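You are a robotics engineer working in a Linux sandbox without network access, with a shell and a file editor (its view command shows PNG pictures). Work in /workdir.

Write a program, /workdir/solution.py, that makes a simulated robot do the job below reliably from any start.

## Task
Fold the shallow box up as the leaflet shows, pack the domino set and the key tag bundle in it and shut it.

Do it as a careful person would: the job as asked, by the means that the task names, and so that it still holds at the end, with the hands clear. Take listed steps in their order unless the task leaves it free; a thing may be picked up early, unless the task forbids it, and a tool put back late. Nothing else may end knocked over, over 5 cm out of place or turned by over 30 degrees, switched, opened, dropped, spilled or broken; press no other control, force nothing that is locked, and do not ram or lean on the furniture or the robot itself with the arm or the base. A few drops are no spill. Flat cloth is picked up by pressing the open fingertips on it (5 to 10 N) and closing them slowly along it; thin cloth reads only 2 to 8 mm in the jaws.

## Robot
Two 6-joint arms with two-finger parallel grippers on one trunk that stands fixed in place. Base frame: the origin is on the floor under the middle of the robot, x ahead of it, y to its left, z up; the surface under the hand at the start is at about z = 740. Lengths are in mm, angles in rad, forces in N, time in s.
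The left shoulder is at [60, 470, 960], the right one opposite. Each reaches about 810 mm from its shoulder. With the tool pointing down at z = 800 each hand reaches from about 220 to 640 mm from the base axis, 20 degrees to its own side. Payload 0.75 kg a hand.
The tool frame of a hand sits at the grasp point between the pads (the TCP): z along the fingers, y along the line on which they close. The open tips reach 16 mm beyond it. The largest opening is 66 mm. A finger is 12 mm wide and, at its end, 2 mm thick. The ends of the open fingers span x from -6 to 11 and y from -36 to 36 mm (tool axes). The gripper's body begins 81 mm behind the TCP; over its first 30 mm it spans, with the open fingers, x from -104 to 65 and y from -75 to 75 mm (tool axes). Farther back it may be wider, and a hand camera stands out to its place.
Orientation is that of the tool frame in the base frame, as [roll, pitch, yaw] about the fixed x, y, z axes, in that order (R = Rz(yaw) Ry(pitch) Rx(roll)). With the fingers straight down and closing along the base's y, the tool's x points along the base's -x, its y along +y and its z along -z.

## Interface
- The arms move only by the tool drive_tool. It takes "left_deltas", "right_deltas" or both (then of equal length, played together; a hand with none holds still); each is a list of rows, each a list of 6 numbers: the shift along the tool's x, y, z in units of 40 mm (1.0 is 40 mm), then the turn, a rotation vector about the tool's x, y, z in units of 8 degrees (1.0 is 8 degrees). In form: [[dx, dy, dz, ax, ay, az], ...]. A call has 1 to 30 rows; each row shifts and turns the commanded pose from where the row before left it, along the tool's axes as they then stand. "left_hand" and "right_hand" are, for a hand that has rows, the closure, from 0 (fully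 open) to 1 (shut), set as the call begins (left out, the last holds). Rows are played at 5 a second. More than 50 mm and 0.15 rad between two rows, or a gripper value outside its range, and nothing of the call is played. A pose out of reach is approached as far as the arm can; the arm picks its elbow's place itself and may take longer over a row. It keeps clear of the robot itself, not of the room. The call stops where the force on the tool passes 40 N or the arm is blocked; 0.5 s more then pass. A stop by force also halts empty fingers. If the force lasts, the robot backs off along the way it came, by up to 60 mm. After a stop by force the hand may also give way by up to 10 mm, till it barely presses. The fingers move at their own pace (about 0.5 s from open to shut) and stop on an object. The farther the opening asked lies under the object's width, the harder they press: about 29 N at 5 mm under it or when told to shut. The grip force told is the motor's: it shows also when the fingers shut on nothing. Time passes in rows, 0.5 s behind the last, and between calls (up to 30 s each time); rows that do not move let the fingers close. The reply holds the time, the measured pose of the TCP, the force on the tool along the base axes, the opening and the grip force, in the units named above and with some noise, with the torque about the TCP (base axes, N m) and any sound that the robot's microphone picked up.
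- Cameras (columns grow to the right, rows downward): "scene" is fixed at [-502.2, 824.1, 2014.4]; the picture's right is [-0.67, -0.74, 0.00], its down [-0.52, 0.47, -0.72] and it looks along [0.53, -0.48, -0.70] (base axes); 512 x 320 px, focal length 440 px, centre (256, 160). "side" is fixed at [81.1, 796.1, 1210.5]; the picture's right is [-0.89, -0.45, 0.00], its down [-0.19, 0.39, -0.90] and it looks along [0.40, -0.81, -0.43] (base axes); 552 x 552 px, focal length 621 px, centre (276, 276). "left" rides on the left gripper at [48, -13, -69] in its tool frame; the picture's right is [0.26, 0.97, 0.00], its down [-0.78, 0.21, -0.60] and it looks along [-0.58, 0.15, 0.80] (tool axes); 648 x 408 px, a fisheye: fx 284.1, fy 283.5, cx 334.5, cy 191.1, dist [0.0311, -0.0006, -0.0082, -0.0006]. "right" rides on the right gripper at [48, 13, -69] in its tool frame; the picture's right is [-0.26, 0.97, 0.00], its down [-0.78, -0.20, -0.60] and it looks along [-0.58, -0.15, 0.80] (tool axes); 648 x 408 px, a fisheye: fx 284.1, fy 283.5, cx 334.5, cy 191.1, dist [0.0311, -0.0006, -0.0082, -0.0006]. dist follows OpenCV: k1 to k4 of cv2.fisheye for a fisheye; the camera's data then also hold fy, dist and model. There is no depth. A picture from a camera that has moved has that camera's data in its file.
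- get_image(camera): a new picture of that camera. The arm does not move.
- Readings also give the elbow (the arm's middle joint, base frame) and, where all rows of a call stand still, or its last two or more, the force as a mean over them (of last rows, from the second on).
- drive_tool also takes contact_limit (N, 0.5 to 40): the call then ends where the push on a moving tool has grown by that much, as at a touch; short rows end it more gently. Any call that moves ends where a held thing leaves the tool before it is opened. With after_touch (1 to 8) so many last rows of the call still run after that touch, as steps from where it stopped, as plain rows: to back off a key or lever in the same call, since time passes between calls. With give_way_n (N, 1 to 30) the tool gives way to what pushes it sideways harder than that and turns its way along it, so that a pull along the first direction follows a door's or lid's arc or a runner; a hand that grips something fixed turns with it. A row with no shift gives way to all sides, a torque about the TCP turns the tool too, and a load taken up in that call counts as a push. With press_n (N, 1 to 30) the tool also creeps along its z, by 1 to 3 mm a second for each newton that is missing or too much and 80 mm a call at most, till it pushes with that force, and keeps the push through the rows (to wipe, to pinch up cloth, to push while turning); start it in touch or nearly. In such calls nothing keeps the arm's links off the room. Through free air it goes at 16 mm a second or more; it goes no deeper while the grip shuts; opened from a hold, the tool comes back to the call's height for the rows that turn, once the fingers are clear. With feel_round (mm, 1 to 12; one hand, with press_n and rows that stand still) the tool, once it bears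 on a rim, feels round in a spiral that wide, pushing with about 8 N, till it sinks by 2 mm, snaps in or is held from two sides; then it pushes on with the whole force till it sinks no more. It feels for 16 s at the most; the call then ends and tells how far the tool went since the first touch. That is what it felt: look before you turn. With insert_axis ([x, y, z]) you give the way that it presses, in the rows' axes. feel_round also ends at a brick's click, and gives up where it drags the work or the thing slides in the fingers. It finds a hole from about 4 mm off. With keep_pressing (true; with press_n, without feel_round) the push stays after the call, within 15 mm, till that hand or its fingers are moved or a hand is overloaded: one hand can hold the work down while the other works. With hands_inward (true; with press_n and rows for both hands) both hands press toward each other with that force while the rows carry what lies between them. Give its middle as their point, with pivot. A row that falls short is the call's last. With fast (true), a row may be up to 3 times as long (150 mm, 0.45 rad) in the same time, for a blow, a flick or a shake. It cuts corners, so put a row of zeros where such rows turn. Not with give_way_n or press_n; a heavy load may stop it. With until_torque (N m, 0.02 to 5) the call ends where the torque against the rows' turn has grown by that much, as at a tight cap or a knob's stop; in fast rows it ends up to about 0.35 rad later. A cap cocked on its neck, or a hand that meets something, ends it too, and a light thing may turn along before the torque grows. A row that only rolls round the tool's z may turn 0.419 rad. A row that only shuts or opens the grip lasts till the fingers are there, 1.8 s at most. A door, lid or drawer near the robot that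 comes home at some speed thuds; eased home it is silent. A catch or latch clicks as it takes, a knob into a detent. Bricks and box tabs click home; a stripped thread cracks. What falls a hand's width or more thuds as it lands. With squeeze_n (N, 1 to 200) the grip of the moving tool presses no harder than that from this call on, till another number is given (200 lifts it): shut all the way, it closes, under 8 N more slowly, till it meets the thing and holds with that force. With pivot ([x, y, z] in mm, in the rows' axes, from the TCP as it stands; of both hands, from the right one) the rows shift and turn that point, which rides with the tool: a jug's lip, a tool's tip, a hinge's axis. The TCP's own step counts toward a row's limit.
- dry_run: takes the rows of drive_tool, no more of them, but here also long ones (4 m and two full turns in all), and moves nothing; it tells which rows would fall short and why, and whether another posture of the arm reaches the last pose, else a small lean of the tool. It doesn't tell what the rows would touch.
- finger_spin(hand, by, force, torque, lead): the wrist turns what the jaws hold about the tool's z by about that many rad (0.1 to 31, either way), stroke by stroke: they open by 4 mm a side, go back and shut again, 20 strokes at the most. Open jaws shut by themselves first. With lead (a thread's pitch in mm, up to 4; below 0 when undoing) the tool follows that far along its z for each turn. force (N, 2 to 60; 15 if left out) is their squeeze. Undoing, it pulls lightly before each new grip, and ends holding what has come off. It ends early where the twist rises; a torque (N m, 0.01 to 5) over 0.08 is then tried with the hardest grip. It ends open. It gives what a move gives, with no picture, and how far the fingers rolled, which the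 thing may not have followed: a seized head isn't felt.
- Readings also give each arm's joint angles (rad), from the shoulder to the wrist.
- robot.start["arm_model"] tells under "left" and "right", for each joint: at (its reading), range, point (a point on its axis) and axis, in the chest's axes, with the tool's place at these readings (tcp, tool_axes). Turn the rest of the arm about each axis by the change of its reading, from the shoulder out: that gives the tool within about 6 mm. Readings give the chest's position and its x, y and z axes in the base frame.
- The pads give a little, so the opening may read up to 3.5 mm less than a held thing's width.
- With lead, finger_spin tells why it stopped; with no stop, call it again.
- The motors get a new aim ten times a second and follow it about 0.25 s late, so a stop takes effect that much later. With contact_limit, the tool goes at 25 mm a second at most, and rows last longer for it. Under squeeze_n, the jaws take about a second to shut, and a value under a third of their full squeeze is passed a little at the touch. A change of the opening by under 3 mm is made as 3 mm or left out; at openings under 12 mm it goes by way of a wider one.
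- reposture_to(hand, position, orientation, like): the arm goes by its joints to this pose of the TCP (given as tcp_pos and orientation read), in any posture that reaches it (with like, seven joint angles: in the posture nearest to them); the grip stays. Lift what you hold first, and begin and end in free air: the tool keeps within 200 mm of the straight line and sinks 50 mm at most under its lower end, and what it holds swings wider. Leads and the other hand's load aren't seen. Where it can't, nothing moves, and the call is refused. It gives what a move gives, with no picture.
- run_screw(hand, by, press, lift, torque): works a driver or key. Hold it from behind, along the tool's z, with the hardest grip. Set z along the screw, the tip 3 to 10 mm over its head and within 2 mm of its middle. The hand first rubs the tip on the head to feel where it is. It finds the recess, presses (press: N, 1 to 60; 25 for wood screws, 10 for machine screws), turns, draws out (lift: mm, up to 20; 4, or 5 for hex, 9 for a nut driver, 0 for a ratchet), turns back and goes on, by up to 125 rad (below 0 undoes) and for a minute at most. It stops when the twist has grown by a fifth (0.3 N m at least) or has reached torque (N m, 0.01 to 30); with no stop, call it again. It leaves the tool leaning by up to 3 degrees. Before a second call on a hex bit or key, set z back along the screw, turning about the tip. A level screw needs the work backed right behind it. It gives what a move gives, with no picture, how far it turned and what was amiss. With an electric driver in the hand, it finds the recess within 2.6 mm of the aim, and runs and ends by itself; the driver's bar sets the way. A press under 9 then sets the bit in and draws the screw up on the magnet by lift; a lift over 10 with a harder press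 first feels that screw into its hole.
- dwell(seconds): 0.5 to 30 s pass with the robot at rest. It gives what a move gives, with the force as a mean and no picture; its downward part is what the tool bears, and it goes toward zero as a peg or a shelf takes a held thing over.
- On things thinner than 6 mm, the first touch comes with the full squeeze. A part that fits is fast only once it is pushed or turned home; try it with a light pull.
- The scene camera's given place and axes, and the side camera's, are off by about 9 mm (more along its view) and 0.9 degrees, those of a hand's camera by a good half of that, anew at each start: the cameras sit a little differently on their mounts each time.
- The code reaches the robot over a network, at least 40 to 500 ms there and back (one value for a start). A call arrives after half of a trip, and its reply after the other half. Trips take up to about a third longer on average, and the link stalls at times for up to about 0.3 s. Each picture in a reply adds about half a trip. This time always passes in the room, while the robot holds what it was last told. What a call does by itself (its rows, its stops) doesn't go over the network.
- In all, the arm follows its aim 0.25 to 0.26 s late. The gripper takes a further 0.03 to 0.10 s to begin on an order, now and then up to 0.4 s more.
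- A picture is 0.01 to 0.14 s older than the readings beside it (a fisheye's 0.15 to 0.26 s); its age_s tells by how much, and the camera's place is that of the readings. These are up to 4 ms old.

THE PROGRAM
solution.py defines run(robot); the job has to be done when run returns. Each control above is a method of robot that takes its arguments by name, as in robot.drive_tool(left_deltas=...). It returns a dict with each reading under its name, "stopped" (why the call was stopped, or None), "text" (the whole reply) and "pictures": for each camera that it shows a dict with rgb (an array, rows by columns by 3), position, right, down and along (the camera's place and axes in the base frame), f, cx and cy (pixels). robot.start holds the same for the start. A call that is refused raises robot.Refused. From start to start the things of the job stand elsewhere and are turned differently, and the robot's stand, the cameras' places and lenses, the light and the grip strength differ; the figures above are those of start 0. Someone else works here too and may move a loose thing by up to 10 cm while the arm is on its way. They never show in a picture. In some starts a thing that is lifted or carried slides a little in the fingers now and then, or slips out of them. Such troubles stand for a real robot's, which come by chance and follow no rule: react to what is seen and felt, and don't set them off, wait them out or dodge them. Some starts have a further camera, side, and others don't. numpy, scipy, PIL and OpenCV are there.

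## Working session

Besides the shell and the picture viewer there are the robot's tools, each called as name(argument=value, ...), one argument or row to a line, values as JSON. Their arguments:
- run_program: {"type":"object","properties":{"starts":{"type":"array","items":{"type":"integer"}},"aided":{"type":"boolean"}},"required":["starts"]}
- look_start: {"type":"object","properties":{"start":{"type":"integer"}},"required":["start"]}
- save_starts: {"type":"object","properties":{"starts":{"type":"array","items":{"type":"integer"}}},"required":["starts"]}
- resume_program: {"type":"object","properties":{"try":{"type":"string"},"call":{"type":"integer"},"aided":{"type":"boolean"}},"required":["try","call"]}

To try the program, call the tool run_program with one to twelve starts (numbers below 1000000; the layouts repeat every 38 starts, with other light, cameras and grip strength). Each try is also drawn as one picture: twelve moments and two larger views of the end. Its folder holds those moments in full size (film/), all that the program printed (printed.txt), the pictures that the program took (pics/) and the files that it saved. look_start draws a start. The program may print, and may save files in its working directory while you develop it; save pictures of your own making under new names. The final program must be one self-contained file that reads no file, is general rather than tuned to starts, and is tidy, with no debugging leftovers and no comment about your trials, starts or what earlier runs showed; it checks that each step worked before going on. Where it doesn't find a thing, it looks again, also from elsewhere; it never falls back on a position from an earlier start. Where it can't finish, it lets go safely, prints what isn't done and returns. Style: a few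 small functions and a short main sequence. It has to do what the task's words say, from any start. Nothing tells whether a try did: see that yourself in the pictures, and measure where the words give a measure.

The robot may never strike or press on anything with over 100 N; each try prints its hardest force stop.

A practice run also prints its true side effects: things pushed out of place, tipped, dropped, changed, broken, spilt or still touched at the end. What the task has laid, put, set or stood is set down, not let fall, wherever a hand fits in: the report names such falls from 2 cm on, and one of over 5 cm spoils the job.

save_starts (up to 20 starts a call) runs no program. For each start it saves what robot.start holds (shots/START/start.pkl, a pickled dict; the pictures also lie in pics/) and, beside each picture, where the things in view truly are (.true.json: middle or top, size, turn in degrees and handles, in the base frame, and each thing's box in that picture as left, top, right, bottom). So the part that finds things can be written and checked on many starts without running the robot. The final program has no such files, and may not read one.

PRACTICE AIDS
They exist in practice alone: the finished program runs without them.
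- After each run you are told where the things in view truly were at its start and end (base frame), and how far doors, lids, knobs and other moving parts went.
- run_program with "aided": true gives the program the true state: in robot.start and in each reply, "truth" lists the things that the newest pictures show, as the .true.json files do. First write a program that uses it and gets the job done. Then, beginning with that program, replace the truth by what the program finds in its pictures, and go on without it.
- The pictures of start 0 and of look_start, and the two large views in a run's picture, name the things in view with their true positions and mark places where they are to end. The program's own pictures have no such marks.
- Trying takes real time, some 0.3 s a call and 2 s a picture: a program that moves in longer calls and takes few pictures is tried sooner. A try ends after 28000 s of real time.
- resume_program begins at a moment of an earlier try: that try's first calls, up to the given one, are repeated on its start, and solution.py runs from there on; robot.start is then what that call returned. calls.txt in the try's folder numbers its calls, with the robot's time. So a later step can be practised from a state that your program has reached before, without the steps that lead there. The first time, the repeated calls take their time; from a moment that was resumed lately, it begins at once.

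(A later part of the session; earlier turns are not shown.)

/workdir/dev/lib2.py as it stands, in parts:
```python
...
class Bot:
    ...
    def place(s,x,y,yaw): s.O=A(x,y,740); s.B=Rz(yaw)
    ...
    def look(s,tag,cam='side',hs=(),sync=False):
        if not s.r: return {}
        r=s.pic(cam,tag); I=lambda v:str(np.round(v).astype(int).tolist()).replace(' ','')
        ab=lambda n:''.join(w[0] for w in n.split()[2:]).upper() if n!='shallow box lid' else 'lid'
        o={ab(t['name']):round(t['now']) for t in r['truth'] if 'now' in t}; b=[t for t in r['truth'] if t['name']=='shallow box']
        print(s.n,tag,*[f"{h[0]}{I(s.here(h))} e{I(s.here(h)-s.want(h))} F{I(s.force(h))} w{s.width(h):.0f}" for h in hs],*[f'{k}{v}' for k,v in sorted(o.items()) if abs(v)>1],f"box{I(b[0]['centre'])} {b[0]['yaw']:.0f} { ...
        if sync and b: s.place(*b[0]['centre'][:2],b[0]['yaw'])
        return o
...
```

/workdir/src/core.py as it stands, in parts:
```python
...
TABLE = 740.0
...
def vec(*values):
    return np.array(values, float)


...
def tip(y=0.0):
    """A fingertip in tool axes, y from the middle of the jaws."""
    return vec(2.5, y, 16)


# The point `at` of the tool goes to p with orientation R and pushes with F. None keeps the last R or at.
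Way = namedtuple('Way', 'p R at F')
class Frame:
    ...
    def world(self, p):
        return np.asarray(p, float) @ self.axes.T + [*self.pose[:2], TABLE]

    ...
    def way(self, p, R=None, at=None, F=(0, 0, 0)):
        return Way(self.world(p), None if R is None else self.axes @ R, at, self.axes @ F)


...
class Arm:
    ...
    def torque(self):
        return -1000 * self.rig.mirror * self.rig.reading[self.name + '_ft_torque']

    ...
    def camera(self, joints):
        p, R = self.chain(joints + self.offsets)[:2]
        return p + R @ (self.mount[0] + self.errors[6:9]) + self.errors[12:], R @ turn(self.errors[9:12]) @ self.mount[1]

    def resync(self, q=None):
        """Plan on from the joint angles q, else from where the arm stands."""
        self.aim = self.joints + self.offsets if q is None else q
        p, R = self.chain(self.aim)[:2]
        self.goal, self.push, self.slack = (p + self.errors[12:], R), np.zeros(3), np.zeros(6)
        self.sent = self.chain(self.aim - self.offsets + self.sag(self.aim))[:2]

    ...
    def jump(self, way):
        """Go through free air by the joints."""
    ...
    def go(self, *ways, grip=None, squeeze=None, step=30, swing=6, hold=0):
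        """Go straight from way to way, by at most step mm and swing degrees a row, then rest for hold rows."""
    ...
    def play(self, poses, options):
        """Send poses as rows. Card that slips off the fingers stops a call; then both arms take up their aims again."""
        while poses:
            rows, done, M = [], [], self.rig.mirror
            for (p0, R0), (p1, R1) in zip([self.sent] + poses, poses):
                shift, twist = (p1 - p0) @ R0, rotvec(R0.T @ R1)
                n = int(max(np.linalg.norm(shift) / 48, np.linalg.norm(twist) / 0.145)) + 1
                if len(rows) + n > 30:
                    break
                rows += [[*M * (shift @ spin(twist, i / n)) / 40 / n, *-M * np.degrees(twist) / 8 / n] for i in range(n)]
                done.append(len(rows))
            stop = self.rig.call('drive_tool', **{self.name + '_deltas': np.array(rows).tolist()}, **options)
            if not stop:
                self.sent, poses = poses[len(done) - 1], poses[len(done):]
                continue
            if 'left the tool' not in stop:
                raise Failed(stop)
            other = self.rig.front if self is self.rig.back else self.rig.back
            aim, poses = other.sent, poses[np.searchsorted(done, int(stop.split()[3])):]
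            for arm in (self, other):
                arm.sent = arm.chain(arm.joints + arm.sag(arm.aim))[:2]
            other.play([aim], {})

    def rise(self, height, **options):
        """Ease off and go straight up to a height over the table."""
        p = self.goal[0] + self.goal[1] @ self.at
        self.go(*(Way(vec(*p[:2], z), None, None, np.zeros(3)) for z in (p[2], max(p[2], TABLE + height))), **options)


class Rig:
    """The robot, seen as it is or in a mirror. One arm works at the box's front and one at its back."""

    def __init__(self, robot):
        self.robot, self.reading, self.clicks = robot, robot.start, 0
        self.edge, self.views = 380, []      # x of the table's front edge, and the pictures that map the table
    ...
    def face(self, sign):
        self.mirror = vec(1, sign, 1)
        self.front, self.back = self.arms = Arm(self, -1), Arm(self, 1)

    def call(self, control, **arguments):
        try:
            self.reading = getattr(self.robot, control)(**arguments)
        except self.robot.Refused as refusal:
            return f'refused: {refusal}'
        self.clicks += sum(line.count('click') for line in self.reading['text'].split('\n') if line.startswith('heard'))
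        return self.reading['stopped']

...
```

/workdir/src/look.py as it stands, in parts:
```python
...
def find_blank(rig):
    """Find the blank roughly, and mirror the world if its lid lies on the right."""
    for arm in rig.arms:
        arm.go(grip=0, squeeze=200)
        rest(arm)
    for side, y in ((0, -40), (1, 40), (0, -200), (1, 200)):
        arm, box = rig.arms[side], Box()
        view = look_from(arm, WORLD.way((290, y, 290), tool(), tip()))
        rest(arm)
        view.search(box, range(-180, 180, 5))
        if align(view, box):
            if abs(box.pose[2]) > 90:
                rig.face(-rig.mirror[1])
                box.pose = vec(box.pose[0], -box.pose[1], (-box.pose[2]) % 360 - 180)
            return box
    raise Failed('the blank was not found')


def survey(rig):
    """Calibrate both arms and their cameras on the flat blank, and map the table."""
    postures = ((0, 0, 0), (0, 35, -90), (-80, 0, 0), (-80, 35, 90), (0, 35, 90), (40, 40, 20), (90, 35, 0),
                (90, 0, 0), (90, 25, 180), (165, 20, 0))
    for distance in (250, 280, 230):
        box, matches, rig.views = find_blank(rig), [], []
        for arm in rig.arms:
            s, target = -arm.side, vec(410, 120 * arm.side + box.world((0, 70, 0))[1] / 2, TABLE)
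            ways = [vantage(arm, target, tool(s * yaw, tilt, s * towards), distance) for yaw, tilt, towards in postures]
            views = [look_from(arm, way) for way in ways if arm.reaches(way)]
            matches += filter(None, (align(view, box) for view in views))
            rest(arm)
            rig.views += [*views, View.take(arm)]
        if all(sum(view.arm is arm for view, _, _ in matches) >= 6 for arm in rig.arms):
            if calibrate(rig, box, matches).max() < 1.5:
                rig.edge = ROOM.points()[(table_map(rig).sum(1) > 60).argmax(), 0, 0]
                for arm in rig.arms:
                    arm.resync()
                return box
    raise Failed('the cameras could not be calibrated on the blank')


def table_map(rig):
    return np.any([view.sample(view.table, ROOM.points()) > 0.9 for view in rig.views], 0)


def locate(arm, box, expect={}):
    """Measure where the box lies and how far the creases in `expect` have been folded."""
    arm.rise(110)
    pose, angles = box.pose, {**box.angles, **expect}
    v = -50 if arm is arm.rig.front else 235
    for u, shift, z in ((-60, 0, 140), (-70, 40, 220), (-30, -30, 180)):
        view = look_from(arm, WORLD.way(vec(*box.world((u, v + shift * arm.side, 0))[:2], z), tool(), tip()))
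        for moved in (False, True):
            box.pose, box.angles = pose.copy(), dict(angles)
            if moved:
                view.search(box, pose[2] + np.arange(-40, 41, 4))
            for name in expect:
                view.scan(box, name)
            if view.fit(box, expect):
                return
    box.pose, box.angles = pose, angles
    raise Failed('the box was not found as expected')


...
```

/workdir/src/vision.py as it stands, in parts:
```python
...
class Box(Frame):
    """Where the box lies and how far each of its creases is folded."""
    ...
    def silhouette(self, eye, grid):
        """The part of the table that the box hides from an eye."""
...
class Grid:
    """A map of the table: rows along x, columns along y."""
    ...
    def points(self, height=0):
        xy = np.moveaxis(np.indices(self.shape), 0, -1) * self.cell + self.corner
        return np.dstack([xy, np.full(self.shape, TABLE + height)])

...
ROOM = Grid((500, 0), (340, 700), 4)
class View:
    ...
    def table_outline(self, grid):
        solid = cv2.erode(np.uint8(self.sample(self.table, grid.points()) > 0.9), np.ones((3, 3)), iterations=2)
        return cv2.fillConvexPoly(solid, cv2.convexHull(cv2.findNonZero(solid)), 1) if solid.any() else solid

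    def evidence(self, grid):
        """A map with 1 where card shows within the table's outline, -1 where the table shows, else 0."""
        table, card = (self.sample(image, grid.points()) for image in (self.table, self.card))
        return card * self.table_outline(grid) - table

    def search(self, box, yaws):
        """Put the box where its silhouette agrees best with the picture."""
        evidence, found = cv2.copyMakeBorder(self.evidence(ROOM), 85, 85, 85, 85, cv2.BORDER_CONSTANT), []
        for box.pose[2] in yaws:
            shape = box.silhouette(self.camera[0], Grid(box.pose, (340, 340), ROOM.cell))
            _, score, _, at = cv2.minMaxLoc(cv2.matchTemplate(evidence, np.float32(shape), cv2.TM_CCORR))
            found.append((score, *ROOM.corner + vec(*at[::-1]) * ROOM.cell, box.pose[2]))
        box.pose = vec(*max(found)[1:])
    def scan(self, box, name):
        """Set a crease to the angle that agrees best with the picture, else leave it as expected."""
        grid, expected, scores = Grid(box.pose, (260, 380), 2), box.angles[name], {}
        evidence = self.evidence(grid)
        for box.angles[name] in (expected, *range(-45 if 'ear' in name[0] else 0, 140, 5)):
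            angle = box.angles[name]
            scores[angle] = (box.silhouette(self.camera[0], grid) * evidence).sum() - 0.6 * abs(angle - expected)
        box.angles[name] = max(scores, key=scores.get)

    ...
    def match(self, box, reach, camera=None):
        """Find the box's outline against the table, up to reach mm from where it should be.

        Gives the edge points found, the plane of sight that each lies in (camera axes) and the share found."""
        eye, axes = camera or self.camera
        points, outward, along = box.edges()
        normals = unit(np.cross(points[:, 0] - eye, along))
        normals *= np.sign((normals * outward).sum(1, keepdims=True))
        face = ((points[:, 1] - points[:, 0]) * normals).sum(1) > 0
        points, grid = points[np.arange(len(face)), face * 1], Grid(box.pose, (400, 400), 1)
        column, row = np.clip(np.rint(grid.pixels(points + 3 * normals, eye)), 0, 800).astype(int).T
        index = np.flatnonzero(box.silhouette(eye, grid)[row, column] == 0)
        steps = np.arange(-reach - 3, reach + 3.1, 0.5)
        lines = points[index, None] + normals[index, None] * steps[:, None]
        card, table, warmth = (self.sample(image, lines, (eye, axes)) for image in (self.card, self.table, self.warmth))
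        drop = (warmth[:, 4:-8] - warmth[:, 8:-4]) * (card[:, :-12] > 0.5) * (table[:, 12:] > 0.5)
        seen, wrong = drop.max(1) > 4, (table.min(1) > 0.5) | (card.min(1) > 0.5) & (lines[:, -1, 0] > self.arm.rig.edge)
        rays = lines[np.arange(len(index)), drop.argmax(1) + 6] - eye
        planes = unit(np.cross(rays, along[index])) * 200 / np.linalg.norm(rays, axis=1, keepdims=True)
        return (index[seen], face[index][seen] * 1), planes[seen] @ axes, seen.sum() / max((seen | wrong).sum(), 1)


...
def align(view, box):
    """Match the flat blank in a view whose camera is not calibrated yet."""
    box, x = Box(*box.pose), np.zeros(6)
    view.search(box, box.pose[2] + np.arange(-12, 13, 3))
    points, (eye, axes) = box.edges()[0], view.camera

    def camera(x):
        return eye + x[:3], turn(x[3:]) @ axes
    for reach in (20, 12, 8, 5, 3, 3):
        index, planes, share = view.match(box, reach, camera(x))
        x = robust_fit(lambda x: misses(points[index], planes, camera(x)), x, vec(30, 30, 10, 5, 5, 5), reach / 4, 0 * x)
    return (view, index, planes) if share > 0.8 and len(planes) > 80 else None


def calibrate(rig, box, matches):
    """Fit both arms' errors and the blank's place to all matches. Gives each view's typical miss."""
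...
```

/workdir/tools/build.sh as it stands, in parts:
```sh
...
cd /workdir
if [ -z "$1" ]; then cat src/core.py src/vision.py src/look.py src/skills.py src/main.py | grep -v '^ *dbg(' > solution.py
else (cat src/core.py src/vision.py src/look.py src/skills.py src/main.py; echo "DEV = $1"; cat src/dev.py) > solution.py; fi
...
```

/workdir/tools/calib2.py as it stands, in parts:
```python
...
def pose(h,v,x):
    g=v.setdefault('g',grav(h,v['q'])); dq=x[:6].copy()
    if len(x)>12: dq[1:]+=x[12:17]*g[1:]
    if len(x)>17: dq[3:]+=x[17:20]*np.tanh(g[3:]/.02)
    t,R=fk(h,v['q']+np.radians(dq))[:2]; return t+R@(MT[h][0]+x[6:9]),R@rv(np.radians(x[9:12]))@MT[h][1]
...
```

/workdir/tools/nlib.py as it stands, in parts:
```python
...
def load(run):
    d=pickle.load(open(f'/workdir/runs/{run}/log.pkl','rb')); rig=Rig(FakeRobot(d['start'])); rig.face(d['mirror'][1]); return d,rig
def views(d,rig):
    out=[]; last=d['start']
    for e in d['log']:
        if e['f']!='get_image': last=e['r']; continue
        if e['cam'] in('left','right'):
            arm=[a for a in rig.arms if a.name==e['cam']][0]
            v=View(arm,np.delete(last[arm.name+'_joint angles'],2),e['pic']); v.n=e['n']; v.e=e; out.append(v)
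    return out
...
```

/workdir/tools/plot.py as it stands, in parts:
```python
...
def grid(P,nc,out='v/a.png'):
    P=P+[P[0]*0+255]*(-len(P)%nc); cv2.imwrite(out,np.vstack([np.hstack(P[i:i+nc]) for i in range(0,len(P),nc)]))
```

```bash
cd /workdir; python - <<'EOF'
import re
s=open('src/core.py').read()
s=s.replace("return -1000 * self.rig.mirror * self.rig.reading[self.name + '_ft_torque']","return 1000 * self.rig.axial * self.rig.reading[self.name + '_ft_torque']")
s=s.replace("""            rows, done, M = [], [], self.rig.mirror
""","""            rows, done, M, A = [], [], self.rig.mirror, self.rig.axial
""")
s=s.replace("*-M * np.degrees(twist) / 8 / n]","*A * np.degrees(twist) / 8 / n]")
s=s.replace("""        self.mirror = vec(1, sign, 1)
""","""        self.mirror, self.axial = vec(1, sign, 1), vec(sign, 1, sign)
""")
s=s.replace('''# The point `at` of''','''def finger(R, direction, width):
    """Of a hand's two fingertips, the one that lies towards a direction."""
    return tip(np.sign(R[:, 1] @ direction) * width / 2)


# The point `at` of''')
s=s.replace('''max(p[2], TABLE + height))), **options)
''','''max(p[2], TABLE + height))), **options)

    def hover(self, way, grip, height=90):
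        """Go over a way's point through free air, and set the jaws there."""
        self.rise(height)
        self.jump(Way(vec(*way.p[:2], TABLE + height), way.R, way.at, np.zeros(3)))
        self.go(grip=grip, squeeze=200)
''')
s=s.replace('''        p = self.goal[0] + self.goal[1] @ self.at
        self.go(*(Way(vec(*p[:2], z), None, None, np.zeros(3)) for z in (p[2], max(p[2], TABLE + height))), **options)
''','''        p = self.goal[0] + self.goal[1] @ self.at
        if p[2] < TABLE + height - 1 or self.push.any():
            self.go(*(Way(vec(*p[:2], z), None, None, np.zeros(3)) for z in (p[2], max(p[2], TABLE + height))))
''').replace("def rise(self, height, **options):","def rise(self, height):")
open('src/core.py','w').write(s)

s=open('src/vision.py').read()
s=s.replace('''        return card * self.table_outline(grid) - table

    def search(self, box, yaws):
        """Put the box where its silhouette agrees best with the picture."""
        evidence, found = cv2.copyMakeBorder(self.evidence(ROOM), 85, 85, 85, 85, cv2.BORDER_CONSTANT), []
        for box.pose[2] in yaws:
            shape = box.silhouette(self.camera[0], Grid(box.pose, (340, 340), ROOM.cell))
            _, score, _, at = cv2.minMaxLoc(cv2.matchTemplate(evidence, np.float32(shape), cv2.TM_CCORR))
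''','''        return card * (self.table_outline(grid) | self.arm.rig.over_table(grid.points())) - table

    def search(self, box, shift, swing, step=4):
        """Put the box where its silhouette agrees best with the picture, within a shift and swing of its place."""
        evidence, found = cv2.copyMakeBorder(self.evidence(ROOM), 85, 85, 85, 85, cv2.BORDER_CONSTANT), []
        near = np.uint8(np.linalg.norm(ROOM.points()[..., :2] - box.pose[:2], axis=2) < shift)
        for box.pose[2] in box.pose[2] + np.arange(-swing, swing + 1, step):
            shape = box.silhouette(self.camera[0], Grid(box.pose, (340, 340), ROOM.cell))
            _, score, _, at = cv2.minMaxLoc(cv2.matchTemplate(evidence, np.float32(shape), cv2.TM_CCORR), near)
''')
s=s.replace("(card.min(1) > 0.5) & (lines[:, -1, 0] > self.arm.rig.edge)","(card.min(1) > 0.5) & self.arm.rig.over_table(lines[:, -1])")
s=s.replace("""        seen, wrong = drop.max(1) > 4, (table.min(1) > 0.5) | (card.min(1) > 0.5) & self.arm.rig.over_table(lines[:, -1])
""","""        seen = drop.max(1) > 4
        wrong = (table.min(1) > 0.5) | (card.min(1) > 0.5) & self.arm.rig.over_table(lines[:, -1])
""")
s=s.replace("view.search(box, box.pose[2] + np.arange(-12, 13, 3))","view.search(box, 70, 12)")
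s=s.replace("range(-45 if 'ear' in name[0] else 0, 140, 5)","range(-45 if name[0].endswith('ear') else 0, 140, 5)")
open('src/vision.py','w').write(s)

s=open('src/core.py').read()
s=s.replace('''    def call(self, control''','''    def over_table(self, points):
        """Which points lie over the part of the table that is worked on."""
        return (points[..., 0] > self.edge + 4) & (points[..., 0] < 610) & (abs(points[..., 1]) < 480)

    def call(self, control''')
open('src/core.py','w').write(s)

s=open('src/look.py').read()
s=s.replace("arm, box = rig.arms[side], Box()","arm, box = rig.arms[side], Box(450, 0, 0)").replace("view.search(box, range(-180, 180, 5))","view.search(box, 400, 180)")
s=s.replace("view.search(box, pose[2] + np.arange(-40, 41, 4))","view.search(box, 130, 40)")
s=s.replace("""            s, target = -arm.side, vec(410, 120 * arm.side + box.world((0, 70, 0))[1] / 2, TABLE)
""","""            s, target = -arm.side, box.world((0, 70 + 160 * arm.side, 0))
            target[0] = np.clip(target[0], 400, 440)
""")
s=s.replace("""        if all(sum(view.arm is arm for view, _, _ in matches) >= 6 for arm in rig.arms):
            if calibrate(rig, box, matches).max() < 1.5:
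                rig.edge = ROOM.points()[(table_map(rig).sum(1) > 60).argmax(), 0, 0]
                for arm in rig.arms:
                    arm.resync()
                return box
""","""        if matches:
            calibrate(rig, box, matches)
            matches = [(view, *match[:2]) for view in rig.views if len((match := view.match(box, 6))[1]) > 30]
        if all(sum(view.arm is arm for view, _, _ in matches) >= 6 for arm in rig.arms):
            if calibrate(rig, box, matches).max() < 1.2:
                rig.edge = ROOM.points()[(table_map(rig).sum(1) > 60).argmax(), 0, 0]
                for arm in rig.arms:
                    arm.resync()
                return box
""")
open('src/look.py','w').write(s)
EOF
cat > /tmp/a.py <<'EOF'
exec(open('/workdir/tools/nlib.py').read())
import time
for run,s,n0 in (('058_start12',12,20),('058_start30',30,20),('058_start0',0,20),('058_start16',16,20)):
  try: d,rig=load(run)
  except Exception as e: print(run,e); continue
  vs=views(d,rig); 
  for vv in (vs[:19],vs[20:38]):
    rig.face(rig.mirror[1]); t=time.time()
    for v in vs: v.arm=[a for a in rig.arms if a.name==v.arm.name][0]
    box=Box(450,0,0); vs[0].search(box,400,180); print(run,box.pose,bool(align(vs[0],box)))
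    m=list(filter(None,(align(v,box) for v in vv))); e=calibrate(rig,box,m); print(len(m),np.median(e).round(2),e.max().round(2),box.pose,rig.front.errors,rig.back.errors,sep=' ')
    m=[(view,*match[:2]) for view in vv if len((match:=view.match(box,6))[1])>30]; e=calibrate(rig,box,m); print(len(m),np.median(e).round(2),e.max().round(2),box.pose,rig.front.errors,rig.back.errors,round(time.time()-t))
EOF
python /tmp/a.py | sed 's/  */ /g'
```

```text
058_start12 [456. -72. 44.] True
14 0.24 0.46 [462.41 -90. 40.86] [ 2.13 -0. -0.19 -5. -2.84 2.54 4.61 4.34 -3.41 0.4 -0.24 0.03 -0.35 0.62 -0.63] [-0.44 -0.35 -0.13 0.69 -0.23 -2.33 -6.41 -1.08 10.24 0.35 -0.52 0.1 0.34 -0.6 -1.03]
19 0.23 0.47 [462.6 -90.22 40.87] [ 2.11 0.07 -0.24 -5.02 -2.81 2.54 4.97 4.58 -4.17 0.41 -0.26 0.03 -0.35 0.68 -0.86] [-0.46 -0.21 -0.29 0.69 -0.19 -2.38 -5.86 -0.75 9.99 0.37 -0.57 0.1 0.35 -0.68 -1.17] 3
058_start12 [456. -72. 44.] True
13 0.26 0.45 [463.07 -91.08 40.65] [ 1.91 0.11 -0.24 -4.9 -2.79 2.38 5.08 4.23 -3.59 0.36 -0.34 0.03 -0.31 0.12 -0.55] [-0.42 -0. -0.59 0.69 -0.18 -2.53 -5.79 -1.49 9.65 0.19 -0.47 0.11 0.31 -0.1 -0.97]
18 0.24 0.51 [463. -91.16 40.72] [ 1.93 0.15 -0.26 -4.96 -2.77 2.36 5.82 4.3 -4.2 0.38 -0.42 0.03 -0.32 0.35 -0.57] [-0.42 -0.03 -0.53 0.71 -0.21 -2.49 -5.78 -1.5 9.81 0.2 -0.49 0.11 0.32 -0.35 -0.9 ] 3
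058_start30 [348. 128. 16.] True
13 0.18 0.39 [384.9 103.87 13.64] [ 0.35 0.47 -0.18 -3.51 0.31 1.57 -0.52 -1.98 -1.44 0.08 -0.68 0.07 -0.06 0.88 -0.11] [-0.1 -0.23 0.23 1.86 -2.74 0. -2.43 -0.33 4.31 0.29 -0.32 0.01 0.03 -0.86 -0.07]
19 0.23 0.46 [385.43 103.6 13.56] [ 0.32 0.44 -0.15 -3.51 0.3 1.67 -0.64 -1.77 -1.01 0.1 -0.67 0.07 -0.06 0.67 0.01] [-0.13 -0.26 0.18 1.86 -2.76 -0.14 -2.4 -0.74 5.01 0.22 -0.33 0.02 0.06 -0.67 -0.03] 3
058_start30 [348. 128. 16.] True
12 0.23 0.32 [383.95 104.98 13.81] [ 0.48 0.43 -0.23 -3.53 0.29 1.43 -0.39 -2.08 -0.51 0.04 -0.74 0.07 -0.1 0.83 -0.15] [-0.21 0.22 -0.2 1.61 -2.5 0.08 0.89 0.64 3.55 0.62 -0.47 -0.01 0.07 -0.81 0.11]
18 0.27 0.5 [384.74 104.62 13.73] [ 0.43 0.32 -0.14 -3.54 0.25 1.49 -0.41 -1.88 0.41 0.07 -0.76 0.06 -0.08 0.62 -0.04] [-0.13 0.02 0.04 1.7 -2.55 0.05 -1.61 0.42 4.01 0.55 -0.47 -0. 0.08 -0.62 -0.28] 3
058_start0 [424. -4. -4.] True
17 0.19 0.36 [426.94 21.32 -0.88] [ 0.09 -0.01 -0.32 0.55 -0.93 -2.84 3.13 -3.42 -2.75 -0.1 -0.31 -0.02 -0.04 0.24 -0.51] [-0.08 -0.35 0.26 -1.02 0.33 -2.44 -0.45 -5.62 1.79 0.09 -0.43 0.15 0.03 -0.26 -0.71]
19 0.23 0.38 [427.13 21.39 -0.86] [ 0.09 -0.04 -0.3 0.56 -0.93 -2.85 3.32 -3.73 -2.26 -0.11 -0.36 -0.02 -0.03 0.33 -0.4 ] [-0.1 -0.32 0.23 -1.02 0.34 -2.44 -0.44 -5.58 1.64 0.1 -0.43 0.14 0.03 -0.33 -0.63] 3
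058_start0 [424. -4. -4.] TrueTraceback (most recent call last):
  File "/tmp/a.py", line 11, in <module>
    m=list(filter(None,(align(v,box) for v in vv))); e=calibrate(rig,box,m); print(len(m),np.median(e).round(2),e.max().round(2),box.pose,rig.front.errors,rig.back.errors,sep=' ')
                                                       ~~~~~~~~~^^^^^^^^^^^
  File "prog", line 542, in calibrate
  File "prog", line 512, in robust_fit
  File "prog", line 542, in <lambda>
ValueError: need at least one array to concatenate
```

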